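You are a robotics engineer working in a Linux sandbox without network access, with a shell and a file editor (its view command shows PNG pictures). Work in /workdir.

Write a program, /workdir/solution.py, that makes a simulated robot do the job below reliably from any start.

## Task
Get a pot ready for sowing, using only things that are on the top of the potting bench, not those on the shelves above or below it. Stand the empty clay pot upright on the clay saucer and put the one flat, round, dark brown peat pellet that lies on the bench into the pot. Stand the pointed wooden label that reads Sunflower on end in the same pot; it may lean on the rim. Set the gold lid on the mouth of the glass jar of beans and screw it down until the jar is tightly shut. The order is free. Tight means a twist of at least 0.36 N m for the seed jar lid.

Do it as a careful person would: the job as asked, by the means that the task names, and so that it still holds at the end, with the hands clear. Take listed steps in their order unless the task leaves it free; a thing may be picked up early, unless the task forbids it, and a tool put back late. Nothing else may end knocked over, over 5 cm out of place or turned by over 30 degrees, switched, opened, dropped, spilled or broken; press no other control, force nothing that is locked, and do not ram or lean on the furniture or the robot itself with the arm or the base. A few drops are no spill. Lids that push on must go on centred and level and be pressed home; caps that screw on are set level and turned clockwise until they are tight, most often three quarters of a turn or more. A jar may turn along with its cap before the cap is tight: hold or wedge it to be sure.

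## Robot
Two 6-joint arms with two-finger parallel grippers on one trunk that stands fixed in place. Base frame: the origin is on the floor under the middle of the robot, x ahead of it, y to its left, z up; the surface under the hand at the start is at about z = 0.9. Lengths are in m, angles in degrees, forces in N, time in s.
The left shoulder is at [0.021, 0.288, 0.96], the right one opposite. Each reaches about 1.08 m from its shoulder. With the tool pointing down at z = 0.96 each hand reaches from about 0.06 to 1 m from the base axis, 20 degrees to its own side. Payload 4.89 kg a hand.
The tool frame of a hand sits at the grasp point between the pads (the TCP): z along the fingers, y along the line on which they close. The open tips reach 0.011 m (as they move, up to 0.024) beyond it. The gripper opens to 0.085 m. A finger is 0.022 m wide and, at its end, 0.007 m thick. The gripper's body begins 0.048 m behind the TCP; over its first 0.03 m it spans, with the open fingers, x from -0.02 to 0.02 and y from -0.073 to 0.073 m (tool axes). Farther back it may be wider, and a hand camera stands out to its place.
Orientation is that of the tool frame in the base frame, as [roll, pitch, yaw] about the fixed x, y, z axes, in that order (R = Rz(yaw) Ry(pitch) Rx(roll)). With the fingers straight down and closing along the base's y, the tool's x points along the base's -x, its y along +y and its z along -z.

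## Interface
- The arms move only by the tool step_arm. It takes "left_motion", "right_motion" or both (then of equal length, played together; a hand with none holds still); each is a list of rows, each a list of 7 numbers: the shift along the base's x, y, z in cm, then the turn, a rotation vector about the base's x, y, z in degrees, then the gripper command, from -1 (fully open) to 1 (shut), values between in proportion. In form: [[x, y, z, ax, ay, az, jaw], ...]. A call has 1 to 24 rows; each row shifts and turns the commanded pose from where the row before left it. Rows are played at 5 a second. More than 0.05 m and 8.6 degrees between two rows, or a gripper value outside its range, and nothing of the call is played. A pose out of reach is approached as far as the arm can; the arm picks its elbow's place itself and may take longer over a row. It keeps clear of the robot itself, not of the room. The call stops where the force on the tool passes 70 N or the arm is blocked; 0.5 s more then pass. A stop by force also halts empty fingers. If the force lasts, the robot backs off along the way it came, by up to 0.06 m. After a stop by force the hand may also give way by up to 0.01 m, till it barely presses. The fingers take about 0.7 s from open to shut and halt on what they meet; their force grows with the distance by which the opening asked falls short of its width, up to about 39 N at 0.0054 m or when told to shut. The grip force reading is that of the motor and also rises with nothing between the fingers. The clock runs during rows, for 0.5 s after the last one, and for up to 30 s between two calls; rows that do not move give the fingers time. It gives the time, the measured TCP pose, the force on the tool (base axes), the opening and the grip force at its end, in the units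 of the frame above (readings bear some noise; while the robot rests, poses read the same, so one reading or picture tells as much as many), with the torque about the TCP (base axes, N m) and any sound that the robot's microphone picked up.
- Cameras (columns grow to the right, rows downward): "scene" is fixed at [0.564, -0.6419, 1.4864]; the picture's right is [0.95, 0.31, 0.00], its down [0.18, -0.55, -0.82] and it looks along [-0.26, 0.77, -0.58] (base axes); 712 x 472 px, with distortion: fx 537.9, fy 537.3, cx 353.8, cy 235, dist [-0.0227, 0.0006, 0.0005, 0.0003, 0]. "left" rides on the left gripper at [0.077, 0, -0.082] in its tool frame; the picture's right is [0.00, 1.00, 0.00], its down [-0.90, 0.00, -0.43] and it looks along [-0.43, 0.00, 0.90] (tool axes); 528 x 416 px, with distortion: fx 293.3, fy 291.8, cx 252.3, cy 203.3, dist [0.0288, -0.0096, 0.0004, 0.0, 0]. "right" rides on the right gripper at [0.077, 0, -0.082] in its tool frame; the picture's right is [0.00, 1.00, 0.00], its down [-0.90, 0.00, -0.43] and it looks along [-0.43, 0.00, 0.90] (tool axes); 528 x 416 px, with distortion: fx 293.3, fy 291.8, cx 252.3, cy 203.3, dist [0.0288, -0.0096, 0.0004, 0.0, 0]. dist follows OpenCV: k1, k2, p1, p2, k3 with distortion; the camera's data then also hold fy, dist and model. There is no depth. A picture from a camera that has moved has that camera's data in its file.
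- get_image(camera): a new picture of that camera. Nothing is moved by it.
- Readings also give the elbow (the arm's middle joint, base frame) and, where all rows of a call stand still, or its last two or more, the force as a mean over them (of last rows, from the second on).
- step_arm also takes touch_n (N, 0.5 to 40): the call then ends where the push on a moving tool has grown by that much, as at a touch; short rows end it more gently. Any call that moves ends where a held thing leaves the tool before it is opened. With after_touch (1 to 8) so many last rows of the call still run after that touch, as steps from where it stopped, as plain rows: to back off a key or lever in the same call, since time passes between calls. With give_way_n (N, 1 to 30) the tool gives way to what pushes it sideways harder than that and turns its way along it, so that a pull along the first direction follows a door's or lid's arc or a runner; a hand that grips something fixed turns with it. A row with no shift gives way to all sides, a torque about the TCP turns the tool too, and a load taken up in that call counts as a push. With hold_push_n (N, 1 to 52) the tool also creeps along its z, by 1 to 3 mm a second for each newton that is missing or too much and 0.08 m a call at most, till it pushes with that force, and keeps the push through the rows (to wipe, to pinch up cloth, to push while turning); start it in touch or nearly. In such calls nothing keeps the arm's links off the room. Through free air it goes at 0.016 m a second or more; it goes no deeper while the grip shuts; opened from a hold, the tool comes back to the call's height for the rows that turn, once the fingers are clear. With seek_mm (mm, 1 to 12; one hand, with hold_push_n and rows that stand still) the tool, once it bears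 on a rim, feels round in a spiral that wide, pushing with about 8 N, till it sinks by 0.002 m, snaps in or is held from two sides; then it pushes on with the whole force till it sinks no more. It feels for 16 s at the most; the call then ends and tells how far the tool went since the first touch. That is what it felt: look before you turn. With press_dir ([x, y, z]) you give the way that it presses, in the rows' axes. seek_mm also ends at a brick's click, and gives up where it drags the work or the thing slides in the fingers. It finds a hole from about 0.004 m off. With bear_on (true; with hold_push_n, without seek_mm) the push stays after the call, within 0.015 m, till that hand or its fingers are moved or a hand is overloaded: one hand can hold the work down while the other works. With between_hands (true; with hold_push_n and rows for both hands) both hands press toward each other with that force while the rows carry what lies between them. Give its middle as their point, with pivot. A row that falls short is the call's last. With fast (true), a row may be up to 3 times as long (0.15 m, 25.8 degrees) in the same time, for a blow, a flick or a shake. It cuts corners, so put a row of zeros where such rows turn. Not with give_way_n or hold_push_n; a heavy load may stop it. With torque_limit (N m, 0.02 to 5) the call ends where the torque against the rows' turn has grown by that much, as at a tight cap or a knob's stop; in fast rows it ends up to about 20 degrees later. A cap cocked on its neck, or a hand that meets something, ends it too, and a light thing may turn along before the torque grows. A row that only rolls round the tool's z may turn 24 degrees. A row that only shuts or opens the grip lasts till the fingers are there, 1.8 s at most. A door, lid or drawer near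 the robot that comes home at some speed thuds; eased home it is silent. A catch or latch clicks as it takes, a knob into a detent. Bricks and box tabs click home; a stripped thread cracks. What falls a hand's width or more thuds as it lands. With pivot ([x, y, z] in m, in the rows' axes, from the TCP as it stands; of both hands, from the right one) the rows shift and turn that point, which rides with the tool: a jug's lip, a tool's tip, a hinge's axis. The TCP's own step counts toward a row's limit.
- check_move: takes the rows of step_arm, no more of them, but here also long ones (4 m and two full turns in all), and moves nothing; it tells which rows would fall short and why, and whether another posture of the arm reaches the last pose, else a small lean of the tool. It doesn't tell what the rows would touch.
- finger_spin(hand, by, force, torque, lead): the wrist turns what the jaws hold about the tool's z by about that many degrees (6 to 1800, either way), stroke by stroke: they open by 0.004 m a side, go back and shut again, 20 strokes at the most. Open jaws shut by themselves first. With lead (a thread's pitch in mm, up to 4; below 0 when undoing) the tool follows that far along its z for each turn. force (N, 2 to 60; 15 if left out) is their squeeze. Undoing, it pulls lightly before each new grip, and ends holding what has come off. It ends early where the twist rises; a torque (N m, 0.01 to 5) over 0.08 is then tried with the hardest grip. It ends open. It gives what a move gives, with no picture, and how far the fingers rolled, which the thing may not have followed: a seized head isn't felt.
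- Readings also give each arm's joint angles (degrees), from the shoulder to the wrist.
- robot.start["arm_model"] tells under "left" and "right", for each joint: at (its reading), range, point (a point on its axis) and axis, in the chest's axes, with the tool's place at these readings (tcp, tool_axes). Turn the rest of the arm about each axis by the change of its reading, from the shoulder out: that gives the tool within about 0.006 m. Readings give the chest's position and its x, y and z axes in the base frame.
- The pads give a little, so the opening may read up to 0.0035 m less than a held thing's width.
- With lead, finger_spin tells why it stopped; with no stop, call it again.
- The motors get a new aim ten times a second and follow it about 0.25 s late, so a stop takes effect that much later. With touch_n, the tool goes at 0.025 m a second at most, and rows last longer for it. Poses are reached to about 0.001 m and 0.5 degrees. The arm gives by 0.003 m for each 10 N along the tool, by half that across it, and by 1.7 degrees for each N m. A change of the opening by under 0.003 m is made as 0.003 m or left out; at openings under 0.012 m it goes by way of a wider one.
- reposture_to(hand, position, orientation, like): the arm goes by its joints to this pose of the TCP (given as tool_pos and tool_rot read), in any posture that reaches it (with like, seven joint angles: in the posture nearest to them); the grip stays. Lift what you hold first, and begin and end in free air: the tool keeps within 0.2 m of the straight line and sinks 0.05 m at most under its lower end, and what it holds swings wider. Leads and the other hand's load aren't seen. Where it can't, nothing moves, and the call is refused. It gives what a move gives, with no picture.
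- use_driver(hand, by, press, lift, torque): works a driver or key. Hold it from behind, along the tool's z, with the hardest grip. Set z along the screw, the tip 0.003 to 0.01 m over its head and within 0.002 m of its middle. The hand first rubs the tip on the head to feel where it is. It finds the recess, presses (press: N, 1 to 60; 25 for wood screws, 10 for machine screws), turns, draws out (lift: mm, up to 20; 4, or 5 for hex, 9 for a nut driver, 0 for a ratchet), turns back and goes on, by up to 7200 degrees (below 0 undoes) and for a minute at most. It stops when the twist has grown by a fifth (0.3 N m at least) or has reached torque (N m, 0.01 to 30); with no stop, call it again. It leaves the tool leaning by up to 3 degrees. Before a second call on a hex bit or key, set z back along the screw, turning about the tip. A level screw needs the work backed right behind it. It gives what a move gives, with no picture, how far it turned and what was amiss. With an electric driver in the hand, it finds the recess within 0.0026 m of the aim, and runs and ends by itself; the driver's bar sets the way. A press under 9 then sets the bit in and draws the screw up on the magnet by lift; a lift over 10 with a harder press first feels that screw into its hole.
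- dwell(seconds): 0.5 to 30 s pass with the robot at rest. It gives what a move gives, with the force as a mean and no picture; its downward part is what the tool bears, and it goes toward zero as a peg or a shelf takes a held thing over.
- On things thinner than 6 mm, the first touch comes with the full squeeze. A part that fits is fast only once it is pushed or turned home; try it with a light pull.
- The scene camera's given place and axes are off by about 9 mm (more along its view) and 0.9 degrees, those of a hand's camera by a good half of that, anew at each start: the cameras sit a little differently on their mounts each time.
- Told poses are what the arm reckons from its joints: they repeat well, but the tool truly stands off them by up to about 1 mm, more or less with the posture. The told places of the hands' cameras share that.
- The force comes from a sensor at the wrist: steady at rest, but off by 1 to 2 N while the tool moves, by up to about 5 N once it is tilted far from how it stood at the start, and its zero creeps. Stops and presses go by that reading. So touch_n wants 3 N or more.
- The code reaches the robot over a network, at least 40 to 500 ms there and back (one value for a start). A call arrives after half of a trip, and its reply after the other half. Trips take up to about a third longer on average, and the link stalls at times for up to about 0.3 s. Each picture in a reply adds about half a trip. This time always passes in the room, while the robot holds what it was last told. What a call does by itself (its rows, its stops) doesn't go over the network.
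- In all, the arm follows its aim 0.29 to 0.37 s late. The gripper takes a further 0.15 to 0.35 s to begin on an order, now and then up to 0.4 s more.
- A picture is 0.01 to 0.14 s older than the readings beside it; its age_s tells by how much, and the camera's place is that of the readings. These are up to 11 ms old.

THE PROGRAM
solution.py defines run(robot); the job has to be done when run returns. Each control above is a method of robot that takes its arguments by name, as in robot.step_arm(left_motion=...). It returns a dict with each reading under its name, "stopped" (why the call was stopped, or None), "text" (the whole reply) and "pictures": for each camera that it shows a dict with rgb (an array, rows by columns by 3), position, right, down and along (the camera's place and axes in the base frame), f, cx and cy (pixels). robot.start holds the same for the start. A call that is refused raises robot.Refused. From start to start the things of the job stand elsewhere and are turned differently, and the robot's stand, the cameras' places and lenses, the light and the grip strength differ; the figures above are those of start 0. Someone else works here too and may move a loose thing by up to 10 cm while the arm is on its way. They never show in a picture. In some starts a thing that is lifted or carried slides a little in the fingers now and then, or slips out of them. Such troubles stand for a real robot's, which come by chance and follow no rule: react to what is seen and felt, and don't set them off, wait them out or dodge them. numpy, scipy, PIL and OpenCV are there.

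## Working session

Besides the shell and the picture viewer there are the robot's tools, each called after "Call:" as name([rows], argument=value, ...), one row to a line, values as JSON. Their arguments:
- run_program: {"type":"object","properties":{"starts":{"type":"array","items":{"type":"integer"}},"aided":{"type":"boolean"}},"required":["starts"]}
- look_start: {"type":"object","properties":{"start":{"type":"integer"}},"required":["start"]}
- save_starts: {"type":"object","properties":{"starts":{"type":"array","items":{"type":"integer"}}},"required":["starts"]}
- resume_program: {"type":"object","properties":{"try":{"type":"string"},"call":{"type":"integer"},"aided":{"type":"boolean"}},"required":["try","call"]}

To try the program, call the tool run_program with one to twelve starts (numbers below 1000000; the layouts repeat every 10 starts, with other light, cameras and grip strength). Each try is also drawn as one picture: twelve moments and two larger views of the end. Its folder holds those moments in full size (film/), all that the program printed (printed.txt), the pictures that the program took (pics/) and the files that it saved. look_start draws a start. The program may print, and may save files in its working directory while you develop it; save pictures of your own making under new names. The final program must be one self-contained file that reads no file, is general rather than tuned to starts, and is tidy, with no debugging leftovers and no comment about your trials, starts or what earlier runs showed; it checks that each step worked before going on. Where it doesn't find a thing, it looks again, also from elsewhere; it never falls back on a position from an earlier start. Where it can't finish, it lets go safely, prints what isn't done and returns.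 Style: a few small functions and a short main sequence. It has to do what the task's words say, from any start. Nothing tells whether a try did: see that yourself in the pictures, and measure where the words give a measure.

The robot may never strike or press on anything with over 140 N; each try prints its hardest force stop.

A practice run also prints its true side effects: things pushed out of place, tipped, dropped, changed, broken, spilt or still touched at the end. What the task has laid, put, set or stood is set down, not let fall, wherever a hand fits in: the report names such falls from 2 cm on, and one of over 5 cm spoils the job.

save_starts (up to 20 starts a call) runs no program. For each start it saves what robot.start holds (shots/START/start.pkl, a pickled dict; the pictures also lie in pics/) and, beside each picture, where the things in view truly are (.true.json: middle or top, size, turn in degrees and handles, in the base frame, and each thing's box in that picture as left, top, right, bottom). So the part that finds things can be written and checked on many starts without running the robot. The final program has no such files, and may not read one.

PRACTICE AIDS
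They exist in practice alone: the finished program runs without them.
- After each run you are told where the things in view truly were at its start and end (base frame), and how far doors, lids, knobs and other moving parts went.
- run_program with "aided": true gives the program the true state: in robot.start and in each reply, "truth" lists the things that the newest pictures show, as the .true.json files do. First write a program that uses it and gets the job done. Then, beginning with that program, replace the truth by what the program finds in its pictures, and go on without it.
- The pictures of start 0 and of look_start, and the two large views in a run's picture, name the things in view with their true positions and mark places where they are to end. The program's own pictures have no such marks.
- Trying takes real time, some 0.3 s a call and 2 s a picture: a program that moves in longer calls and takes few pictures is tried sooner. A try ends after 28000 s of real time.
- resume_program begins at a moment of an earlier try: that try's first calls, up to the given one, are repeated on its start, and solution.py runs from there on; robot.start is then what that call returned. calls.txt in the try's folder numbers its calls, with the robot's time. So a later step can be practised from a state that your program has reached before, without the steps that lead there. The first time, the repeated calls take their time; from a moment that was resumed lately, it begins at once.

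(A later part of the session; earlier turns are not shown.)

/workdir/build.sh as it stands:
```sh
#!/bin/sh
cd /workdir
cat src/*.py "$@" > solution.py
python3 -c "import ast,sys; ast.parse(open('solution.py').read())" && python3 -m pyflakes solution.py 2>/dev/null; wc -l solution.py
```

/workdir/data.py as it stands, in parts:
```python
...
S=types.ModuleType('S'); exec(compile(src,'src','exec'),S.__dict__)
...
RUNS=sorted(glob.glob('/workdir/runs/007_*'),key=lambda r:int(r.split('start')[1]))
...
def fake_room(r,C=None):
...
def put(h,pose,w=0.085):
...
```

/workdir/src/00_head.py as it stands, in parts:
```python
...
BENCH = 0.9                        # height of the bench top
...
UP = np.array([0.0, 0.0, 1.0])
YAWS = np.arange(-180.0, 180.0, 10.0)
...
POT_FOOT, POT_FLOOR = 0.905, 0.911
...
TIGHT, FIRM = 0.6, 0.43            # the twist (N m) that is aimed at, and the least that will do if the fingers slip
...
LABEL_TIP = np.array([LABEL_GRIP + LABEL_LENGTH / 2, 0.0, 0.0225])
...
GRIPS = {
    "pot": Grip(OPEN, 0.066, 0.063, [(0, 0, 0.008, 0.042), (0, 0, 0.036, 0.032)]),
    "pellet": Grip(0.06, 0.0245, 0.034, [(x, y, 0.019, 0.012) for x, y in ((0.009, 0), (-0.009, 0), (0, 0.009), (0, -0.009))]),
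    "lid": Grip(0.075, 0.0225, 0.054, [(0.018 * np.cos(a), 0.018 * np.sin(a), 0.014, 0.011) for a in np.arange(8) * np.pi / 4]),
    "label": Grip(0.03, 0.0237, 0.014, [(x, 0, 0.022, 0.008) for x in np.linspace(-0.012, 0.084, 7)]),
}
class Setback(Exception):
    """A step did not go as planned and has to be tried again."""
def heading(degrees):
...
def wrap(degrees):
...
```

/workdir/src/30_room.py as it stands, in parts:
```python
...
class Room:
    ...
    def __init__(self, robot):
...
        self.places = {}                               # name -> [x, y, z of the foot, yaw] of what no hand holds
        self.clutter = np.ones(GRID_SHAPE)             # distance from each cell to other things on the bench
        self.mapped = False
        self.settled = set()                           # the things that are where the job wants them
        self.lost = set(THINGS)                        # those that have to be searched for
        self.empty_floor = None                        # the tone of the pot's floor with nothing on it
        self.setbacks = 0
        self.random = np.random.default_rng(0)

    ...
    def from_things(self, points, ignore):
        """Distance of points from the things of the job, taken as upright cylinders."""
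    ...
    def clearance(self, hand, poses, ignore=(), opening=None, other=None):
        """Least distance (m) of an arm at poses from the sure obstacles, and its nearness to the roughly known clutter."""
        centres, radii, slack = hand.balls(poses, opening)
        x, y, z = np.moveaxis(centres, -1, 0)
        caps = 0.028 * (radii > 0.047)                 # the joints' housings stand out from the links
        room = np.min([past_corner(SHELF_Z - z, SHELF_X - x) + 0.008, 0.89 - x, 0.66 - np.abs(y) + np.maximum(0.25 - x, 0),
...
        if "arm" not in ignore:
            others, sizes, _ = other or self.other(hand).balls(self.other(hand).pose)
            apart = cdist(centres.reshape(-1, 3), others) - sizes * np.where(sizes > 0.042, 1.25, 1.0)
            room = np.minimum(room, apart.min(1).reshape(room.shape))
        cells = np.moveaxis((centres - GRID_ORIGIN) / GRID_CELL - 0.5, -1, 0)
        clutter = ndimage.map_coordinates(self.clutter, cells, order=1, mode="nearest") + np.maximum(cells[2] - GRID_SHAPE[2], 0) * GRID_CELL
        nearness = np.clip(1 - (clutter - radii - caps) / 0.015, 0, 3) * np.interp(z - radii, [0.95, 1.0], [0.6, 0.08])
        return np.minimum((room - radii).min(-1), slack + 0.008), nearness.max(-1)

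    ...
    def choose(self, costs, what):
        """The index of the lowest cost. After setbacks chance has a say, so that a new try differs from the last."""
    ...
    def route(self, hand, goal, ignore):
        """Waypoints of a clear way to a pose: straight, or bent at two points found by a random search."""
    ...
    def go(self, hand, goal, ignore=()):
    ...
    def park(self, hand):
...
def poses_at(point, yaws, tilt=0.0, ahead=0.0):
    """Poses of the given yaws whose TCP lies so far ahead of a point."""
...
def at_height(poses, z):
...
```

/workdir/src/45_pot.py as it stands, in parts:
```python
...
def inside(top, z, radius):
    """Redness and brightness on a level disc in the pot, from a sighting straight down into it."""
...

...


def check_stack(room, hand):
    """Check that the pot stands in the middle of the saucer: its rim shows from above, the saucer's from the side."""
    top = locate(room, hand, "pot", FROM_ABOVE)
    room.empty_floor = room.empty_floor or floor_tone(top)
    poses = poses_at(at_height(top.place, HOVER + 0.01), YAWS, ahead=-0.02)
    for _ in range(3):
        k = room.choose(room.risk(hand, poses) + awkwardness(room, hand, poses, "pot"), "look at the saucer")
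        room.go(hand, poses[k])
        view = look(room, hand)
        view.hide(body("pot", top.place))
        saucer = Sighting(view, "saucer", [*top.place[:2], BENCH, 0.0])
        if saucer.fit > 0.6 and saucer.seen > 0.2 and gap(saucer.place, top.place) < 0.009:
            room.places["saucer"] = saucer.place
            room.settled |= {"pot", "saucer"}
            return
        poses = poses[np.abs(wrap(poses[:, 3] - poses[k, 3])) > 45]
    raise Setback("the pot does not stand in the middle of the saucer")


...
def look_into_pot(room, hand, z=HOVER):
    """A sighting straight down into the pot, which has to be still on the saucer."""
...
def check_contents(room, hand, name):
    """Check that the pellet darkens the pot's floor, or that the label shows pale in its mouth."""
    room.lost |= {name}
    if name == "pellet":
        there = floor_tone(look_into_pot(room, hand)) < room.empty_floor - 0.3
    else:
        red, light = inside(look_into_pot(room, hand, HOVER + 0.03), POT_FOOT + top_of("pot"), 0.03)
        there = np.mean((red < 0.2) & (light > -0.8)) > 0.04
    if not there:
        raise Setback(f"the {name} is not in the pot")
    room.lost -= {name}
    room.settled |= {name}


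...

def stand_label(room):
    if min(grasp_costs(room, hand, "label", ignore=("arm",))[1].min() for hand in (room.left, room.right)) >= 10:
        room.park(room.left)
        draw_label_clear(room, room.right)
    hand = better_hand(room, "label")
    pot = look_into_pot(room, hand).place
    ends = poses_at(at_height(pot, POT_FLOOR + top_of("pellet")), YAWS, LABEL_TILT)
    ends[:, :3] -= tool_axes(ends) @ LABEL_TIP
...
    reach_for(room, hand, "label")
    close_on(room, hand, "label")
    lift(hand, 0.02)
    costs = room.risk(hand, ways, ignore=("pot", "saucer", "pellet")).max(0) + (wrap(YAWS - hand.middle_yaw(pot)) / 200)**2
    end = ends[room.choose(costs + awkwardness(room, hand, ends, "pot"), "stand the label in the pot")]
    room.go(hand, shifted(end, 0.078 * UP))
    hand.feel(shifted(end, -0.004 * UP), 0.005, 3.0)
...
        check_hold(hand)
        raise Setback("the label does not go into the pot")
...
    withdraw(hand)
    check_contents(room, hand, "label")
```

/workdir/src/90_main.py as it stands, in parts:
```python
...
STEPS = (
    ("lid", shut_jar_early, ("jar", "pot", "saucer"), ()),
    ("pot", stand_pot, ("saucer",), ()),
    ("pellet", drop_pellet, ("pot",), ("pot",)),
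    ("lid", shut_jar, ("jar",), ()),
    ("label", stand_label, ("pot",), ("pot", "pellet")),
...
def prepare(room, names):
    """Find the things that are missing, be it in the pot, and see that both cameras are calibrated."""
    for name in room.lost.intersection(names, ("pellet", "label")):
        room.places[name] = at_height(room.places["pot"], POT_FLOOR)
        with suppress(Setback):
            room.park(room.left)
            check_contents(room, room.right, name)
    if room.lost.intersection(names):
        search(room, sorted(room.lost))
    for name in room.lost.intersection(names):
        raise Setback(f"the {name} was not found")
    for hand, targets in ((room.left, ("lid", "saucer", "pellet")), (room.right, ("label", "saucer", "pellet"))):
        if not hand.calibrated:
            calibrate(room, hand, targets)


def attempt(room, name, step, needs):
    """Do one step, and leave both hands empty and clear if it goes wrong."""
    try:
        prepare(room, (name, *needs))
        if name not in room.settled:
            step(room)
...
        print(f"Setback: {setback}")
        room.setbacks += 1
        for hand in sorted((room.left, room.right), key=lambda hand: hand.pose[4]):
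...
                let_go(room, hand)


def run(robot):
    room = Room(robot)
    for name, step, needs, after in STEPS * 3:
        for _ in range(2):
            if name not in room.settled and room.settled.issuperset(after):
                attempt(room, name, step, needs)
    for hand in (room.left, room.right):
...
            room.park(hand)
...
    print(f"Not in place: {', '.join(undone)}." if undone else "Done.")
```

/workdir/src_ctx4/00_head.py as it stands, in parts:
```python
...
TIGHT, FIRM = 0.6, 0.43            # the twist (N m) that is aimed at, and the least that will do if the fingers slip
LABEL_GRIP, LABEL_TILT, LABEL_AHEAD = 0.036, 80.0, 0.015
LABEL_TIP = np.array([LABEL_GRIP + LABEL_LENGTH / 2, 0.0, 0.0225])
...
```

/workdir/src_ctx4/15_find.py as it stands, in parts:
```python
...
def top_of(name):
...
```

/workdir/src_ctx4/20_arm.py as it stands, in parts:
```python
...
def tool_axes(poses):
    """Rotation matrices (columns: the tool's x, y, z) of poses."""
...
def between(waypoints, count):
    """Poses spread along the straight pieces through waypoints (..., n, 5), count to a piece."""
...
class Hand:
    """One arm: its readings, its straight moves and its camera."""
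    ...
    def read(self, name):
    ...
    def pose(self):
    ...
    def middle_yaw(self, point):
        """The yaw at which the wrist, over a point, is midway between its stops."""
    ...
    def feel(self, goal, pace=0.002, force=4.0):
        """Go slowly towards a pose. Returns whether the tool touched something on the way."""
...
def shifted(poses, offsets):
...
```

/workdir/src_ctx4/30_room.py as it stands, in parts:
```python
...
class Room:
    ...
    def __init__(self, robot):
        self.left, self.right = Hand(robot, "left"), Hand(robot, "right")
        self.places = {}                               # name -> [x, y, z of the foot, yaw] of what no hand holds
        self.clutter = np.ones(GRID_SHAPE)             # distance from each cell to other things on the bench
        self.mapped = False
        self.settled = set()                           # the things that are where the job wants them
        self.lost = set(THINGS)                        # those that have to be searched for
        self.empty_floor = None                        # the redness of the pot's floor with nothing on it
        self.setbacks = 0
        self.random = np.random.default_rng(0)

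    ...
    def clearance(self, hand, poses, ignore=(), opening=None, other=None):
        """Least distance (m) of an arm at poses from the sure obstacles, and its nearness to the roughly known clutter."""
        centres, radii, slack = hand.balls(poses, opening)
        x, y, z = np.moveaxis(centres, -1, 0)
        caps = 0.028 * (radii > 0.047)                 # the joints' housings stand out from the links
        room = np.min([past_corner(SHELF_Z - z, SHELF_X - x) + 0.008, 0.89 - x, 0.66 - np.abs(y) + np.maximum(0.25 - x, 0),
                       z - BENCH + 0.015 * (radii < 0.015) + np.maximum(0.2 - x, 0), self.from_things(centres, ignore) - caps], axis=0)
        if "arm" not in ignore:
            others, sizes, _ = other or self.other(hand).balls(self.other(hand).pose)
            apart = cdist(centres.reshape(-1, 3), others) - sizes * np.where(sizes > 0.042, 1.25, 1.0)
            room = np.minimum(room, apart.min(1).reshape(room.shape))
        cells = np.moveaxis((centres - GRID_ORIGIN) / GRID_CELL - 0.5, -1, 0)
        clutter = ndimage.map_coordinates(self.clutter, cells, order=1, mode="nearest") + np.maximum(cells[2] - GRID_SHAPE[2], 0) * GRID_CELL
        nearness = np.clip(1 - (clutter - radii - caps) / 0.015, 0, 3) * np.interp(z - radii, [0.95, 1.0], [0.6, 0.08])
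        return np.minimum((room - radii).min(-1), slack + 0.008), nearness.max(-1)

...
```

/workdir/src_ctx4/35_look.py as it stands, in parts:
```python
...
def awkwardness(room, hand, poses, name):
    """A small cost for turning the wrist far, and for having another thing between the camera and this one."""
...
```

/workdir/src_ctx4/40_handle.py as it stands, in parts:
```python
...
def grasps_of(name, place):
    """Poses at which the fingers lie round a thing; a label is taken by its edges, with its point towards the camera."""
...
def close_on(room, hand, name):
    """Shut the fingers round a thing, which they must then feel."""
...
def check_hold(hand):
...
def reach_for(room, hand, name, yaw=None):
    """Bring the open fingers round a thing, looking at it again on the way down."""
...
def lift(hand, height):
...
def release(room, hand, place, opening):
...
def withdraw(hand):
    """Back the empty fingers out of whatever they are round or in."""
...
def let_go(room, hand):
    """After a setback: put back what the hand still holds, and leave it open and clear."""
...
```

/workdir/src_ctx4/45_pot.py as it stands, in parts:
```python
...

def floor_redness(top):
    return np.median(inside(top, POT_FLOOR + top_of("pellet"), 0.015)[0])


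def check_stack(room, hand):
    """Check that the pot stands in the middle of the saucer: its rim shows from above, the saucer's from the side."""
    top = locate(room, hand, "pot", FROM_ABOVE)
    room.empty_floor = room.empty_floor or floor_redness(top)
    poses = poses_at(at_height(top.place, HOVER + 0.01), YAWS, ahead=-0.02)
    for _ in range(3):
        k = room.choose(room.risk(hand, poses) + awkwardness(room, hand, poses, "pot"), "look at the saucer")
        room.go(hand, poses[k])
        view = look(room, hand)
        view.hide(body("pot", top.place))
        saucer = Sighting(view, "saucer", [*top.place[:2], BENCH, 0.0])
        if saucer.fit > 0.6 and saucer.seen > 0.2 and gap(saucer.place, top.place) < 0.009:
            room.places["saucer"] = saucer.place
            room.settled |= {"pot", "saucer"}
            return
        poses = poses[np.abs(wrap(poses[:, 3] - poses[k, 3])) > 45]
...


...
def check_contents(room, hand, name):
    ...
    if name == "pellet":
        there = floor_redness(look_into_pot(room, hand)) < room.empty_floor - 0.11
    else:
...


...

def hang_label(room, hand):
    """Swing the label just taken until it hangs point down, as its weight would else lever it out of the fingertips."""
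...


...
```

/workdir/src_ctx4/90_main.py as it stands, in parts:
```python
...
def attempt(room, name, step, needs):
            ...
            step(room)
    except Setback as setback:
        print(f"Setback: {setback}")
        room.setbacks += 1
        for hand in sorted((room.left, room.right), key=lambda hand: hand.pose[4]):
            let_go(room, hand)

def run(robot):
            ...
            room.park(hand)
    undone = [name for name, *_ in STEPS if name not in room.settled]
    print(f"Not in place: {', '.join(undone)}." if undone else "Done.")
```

```bash
cd /workdir && rm -rf src_ctx4 && cp -r src src_ctx4 && python3 - <<'E'
import re
def sub(f,a,b,n=1):
    s=open(f).read(); assert s.count(a)>=1,(f,a); open(f,'w').write(s.replace(a,b) if n==0 else s.replace(a,b,n))
sub('src/00_head.py','LABEL_GRIP, LABEL_TILT, LABEL_AHEAD = 0.036, 80.0, 0.015','LABEL_GRIP, LABEL_TILT = 0.036, 68.0')
s=open('src/45_pot.py').read()
a=s.index('def hang_label'); b=s.index('def stand_label')
s=s[:a]+s[b:]
a=s.index('    ways = np.stack([shifted(ends, offset)')
s=s[:a]+'''    ways = np.stack([shifted(ends, offset) for offset in (0.0, 0.075 * UP, -0.07 * heading(YAWS))])
    reach_for(room, hand, "label")
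    close_on(room, hand, "label")
    lift(hand, 0.02)
    costs = room.risk(hand, ways, ignore=("pot", "saucer", "pellet")).max(0) + (wrap(YAWS - hand.middle_yaw(pot)) / 200)**2
    end = ends[room.choose(costs + awkwardness(room, hand, ends, "pot"), "stand the label in the pot")]
    room.go(hand, shifted(end, 0.078 * UP))
    hand.feel(shifted(end, -0.004 * UP), 0.005, 3.0)
    if hand.pose[2] > end[2] + 0.03:
        check_hold(hand)
        raise Setback("the label does not go into the pot")
    release(room, hand, at_height(shifted([*pot[:3], 0.0], 0.03 * heading(end[3])), POT_FLOOR + top_of("pellet")), 0.04)
    withdraw(hand)
    check_contents(room, hand, "label")
'''
s=s.replace('''def floor_redness(top):
    return np.median(inside(top, POT_FLOOR + top_of("pellet"), 0.015)[0])''','''def floor_tone(top):
    """How red and bright the pot's floor is."""
    return np.median(sum(inside(top, POT_FLOOR + top_of("pellet"), 0.015)))''')
s=s.replace('room.empty_floor or floor_redness(top)','room.empty_floor or floor_tone(top)')
s=s.replace('floor_redness(look_into_pot(room, hand)) < room.empty_floor - 0.11','floor_tone(look_into_pot(room, hand)) < room.empty_floor - 0.3')
open('src/45_pot.py','w').write(s)
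sub('src/30_room.py',"# the redness of the pot's floor with nothing on it","# the tone of the pot's floor with nothing on it")
sub('src/30_room.py',"z - BENCH + 0.015 * (radii < 0.015) + np.maximum(0.2 - x, 0), self.from_things(centres, ignore) - caps], axis=0)","z - BENCH + 0.015 * (radii < 0.015) + np.maximum(0.2 - x, 0) - caps, self.from_things(centres, ignore) - caps], axis=0)")
sub('src/90_main.py','''    except Setback as setback:
        print(f"Setback: {setback}")
        room.setbacks += 1
        for hand in sorted((room.left, room.right), key=lambda hand: hand.pose[4]):
            let_go(room, hand)''','''    except (Setback, room.robot.Refused) as setback:
        print(f"Setback: {setback}")
        room.setbacks += 1
        for hand in sorted((room.left, room.right), key=lambda hand: hand.pose[4]):
            with suppress(room.robot.Refused):
                let_go(room, hand)''')
sub('src/90_main.py','''        with suppress(Setback):
            room.park(hand)''','''        with suppress(Setback, robot.Refused):
            room.park(hand)''')
sub('src/90_main.py','undone = [name for name, *_ in STEPS if name not in room.settled]','undone = sorted({name for name, *_ in STEPS} - room.settled)')
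sub('src/30_room.py','''        self.left, self.right = Hand(robot, "left"), Hand(robot, "right")''','''        self.robot, self.left, self.right = robot, Hand(robot, "left"), Hand(robot, "right")''')
E
cat > t22.py <<'E'
from data import *
np.set_printoptions(precision=3,suppress=True,linewidth=200)
for i,r in enumerate(RUNS):
    room=fake_room(r); pot=S.at_height(room.places['saucer'],0.905); room.places['pot']=pot; room.places.pop('pellet'); lab=room.places.pop('label')
    room.places['lid']=S.at_height(room.places['jar'],0.98)
    for hand in (room.right,):
        hand.load=np.array(S.GRIPS['label'].balls); hand.holds='label'
        g=S.grasps_of('label',lab)[7]; put(hand,S.shifted(g,0.02*S.UP),0.018)
        ends=S.poses_at(S.at_height(pot,0.92),S.YAWS,S.LABEL_TILT); ends[:,:3]-=S.tool_axes(ends)@S.LABEL_TIP
        ways=np.stack([S.shifted(ends,o) for o in (0.0,0.075*S.UP,-0.07*S.heading(S.YAWS))])
        risk=room.risk(hand,ways,ignore=("pot","saucer","pellet")).max(0)
        c=risk+(S.wrap(S.YAWS-hand.middle_yaw(pot))/200)**2+S.awkwardness(room,hand,ends,'pot')
        k=c.argmin(); 
        try:
            w=room.route(hand,S.shifted(ends[k],0.078*S.UP),()); way=S.between(np.vstack([hand.pose,w]),20); rr=room.risk(hand,way).max()
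        except S.Setback as e: rr=e
        print(r[-7:],hand.side,'end',ends[k],'risk %.2f'%risk[k],'n ok',(risk<0.3).sum(),'route',rr)
E
python3 t22.py; python3 t10.py 2>&1 | cut -c1-200 | tail -22
```

```text
_start1 right end [ 0.68   0.064  1.013 80.    68.   ] risk 0.17 n ok 5 route 0.019855951369015662
_start2 right end [ 0.66   0.09   1.013 30.    68.   ] risk 0.00 n ok 8 route 0.0008391544807787984
_start3 right end [ 0.646 -0.017  1.013 10.    68.   ] risk 0.00 n ok 8 route 0.027737738854372414
_start4 right end [ 0.609 -0.189  1.013  0.    68.   ] risk 0.00 n ok 14 route 14.143313075424683
_start5 right end [ 0.605 -0.041  1.013 10.    68.   ] risk 0.00 n ok 10 route 1.7141585121062373e-06
_start6 right end [ 0.419  0.048  1.013 50.    68.   ] risk 0.00 n ok 14 route 0.0
_start7 right end [ 0.633 -0.028  1.013 10.    68.   ] risk 0.00 n ok 7 route 0.008813831697504744
_start8 right end [  0.655  -0.203   1.013 -20.     68.   ] risk 0.33 n ok 2 route 0.014793284995559102
_start9 right end [ 0.59  -0.174  1.013  0.    68.   ] risk 0.00 n ok 13 route 0.00046500723926349376
start10 right end [ 0.596 -0.061  1.013 10.    68.   ] risk 0.00 n ok 8 route 0.0058689227775311084
start11 right end [ 0.68   0.064  1.013 80.    68.   ] risk 0.19 n ok 5 route 0.019855951369015662
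start12 right end [ 0.66   0.09   1.013 30.    68.   ] risk 0.00 n ok 7 route 0.0008391544807787984
_start1 lidfirst [ 0.461 -0.095] 0.39 left -80.0 [ 0.459 -0.105  0.942 80.    52.   ] lowest link 0.960 pot [ 0.319 -0.152]
_start1 potfirst [ 0.461 -0.095] 0.31 left -130.0 [ 0.451 -0.097  0.942 10.    52.   ] lowest link 0.960 pot [0.678 0.051]
_start2 lidfirst [0.358 0.228] 0.3 left -110.0 [ 0.352  0.22   0.942 50.    52.   ] lowest link 0.960 pot [0.406 0.022]
_start2 potfirst [0.358 0.228] 0.3 left -110.0 [ 0.352  0.22   0.942 50.    52.   ] lowest link 0.960 pot [0.649 0.083]
_start3 lidfirst [0.485 0.026] 0.42 left -20.0 [  0.49    0.017   0.942 120.     52.   ] lowest link 0.960 pot [ 0.414 -0.109]
_start3 potfirst [0.485 0.026] 0.3 left -130.0 [ 0.476  0.021  0.942 30.    52.   ] lowest link 0.960 pot [ 0.633 -0.019]
_start4 lidfirst [ 0.519 -0.017] 0.45 left -10.0 [  0.51   -0.012   0.942 -30.     52.   ] lowest link 0.960 pot [ 0.351 -0.097]
_start4 potfirst [ 0.519 -0.017] 0.3 left -110.0 [ 0.51  -0.022  0.942 30.    52.   ] lowest link 0.960 pot [ 0.596 -0.189]
_start5 lidfirst [0.559 0.086] 0.44 left 20.0 [  0.55    0.089   0.942 -20.     52.   ] lowest link 0.960 pot [ 0.394 -0.115]
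_start5 potfirst [0.559 0.086] 0.31 left 40.0 [ 0.55   0.083  0.942 20.    52.   ] lowest link 0.960 pot [ 0.592 -0.043]
_start6 lidfirst [0.582 0.135] 0.36 left 40.0 [ 0.572  0.135  0.942  0.    52.   ] lowest link 0.960 pot [ 0.395 -0.245]
_start6 potfirst [0.582 0.135] 0.39 left -50.0 [  0.585   0.126   0.942 110.     52.   ] lowest link 0.960 pot [0.41  0.038]
_start7 lidfirst [0.652 0.165] 0.62 left 150.0 [  0.658   0.157   0.942 130.     52.   ] lowest link 0.960 pot [0.485 0.014]
_start7 potfirst [0.652 0.165] 0.3 left 80.0 [ 0.644  0.159  0.942 40.    52.   ] lowest link 0.960 pot [ 0.62 -0.03]
_start8 lidfirst [0.71  0.093] 0.32 left 20.0 [ 0.7    0.093  0.942  0.    52.   ] lowest link 0.960 pot [ 0.44  -0.197]
_start8 potfirst [0.71  0.093] 0.3 left 40.0 [ 0.701  0.09   0.942 20.    52.   ] lowest link 0.960 pot [ 0.643 -0.198]
_start9 lidfirst [0.756 0.086] 0.34 left -110.0 [ 0.75   0.078  0.942 50.    52.   ] lowest link 0.960 pot [ 0.419 -0.111]
_start9 potfirst [0.756 0.086] 0.63 left -60.0 [  0.758   0.076   0.942 100.     52.   ] lowest link 0.960 pot [ 0.577 -0.174]
start10 lidfirst [0.547 0.082] 0.52 left -20.0 [  0.555   0.076   0.942 140.     52.   ] lowest link 0.960 pot [ 0.355 -0.059]
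start10 potfirst [0.547 0.082] 0.3 left 80.0 [ 0.539  0.076  0.942 40.    52.   ] lowest link 0.960 pot [ 0.583 -0.063]
```

```bash
cd /workdir && ./build.sh exp/debug.py
```

```text
1271 solution.py
```

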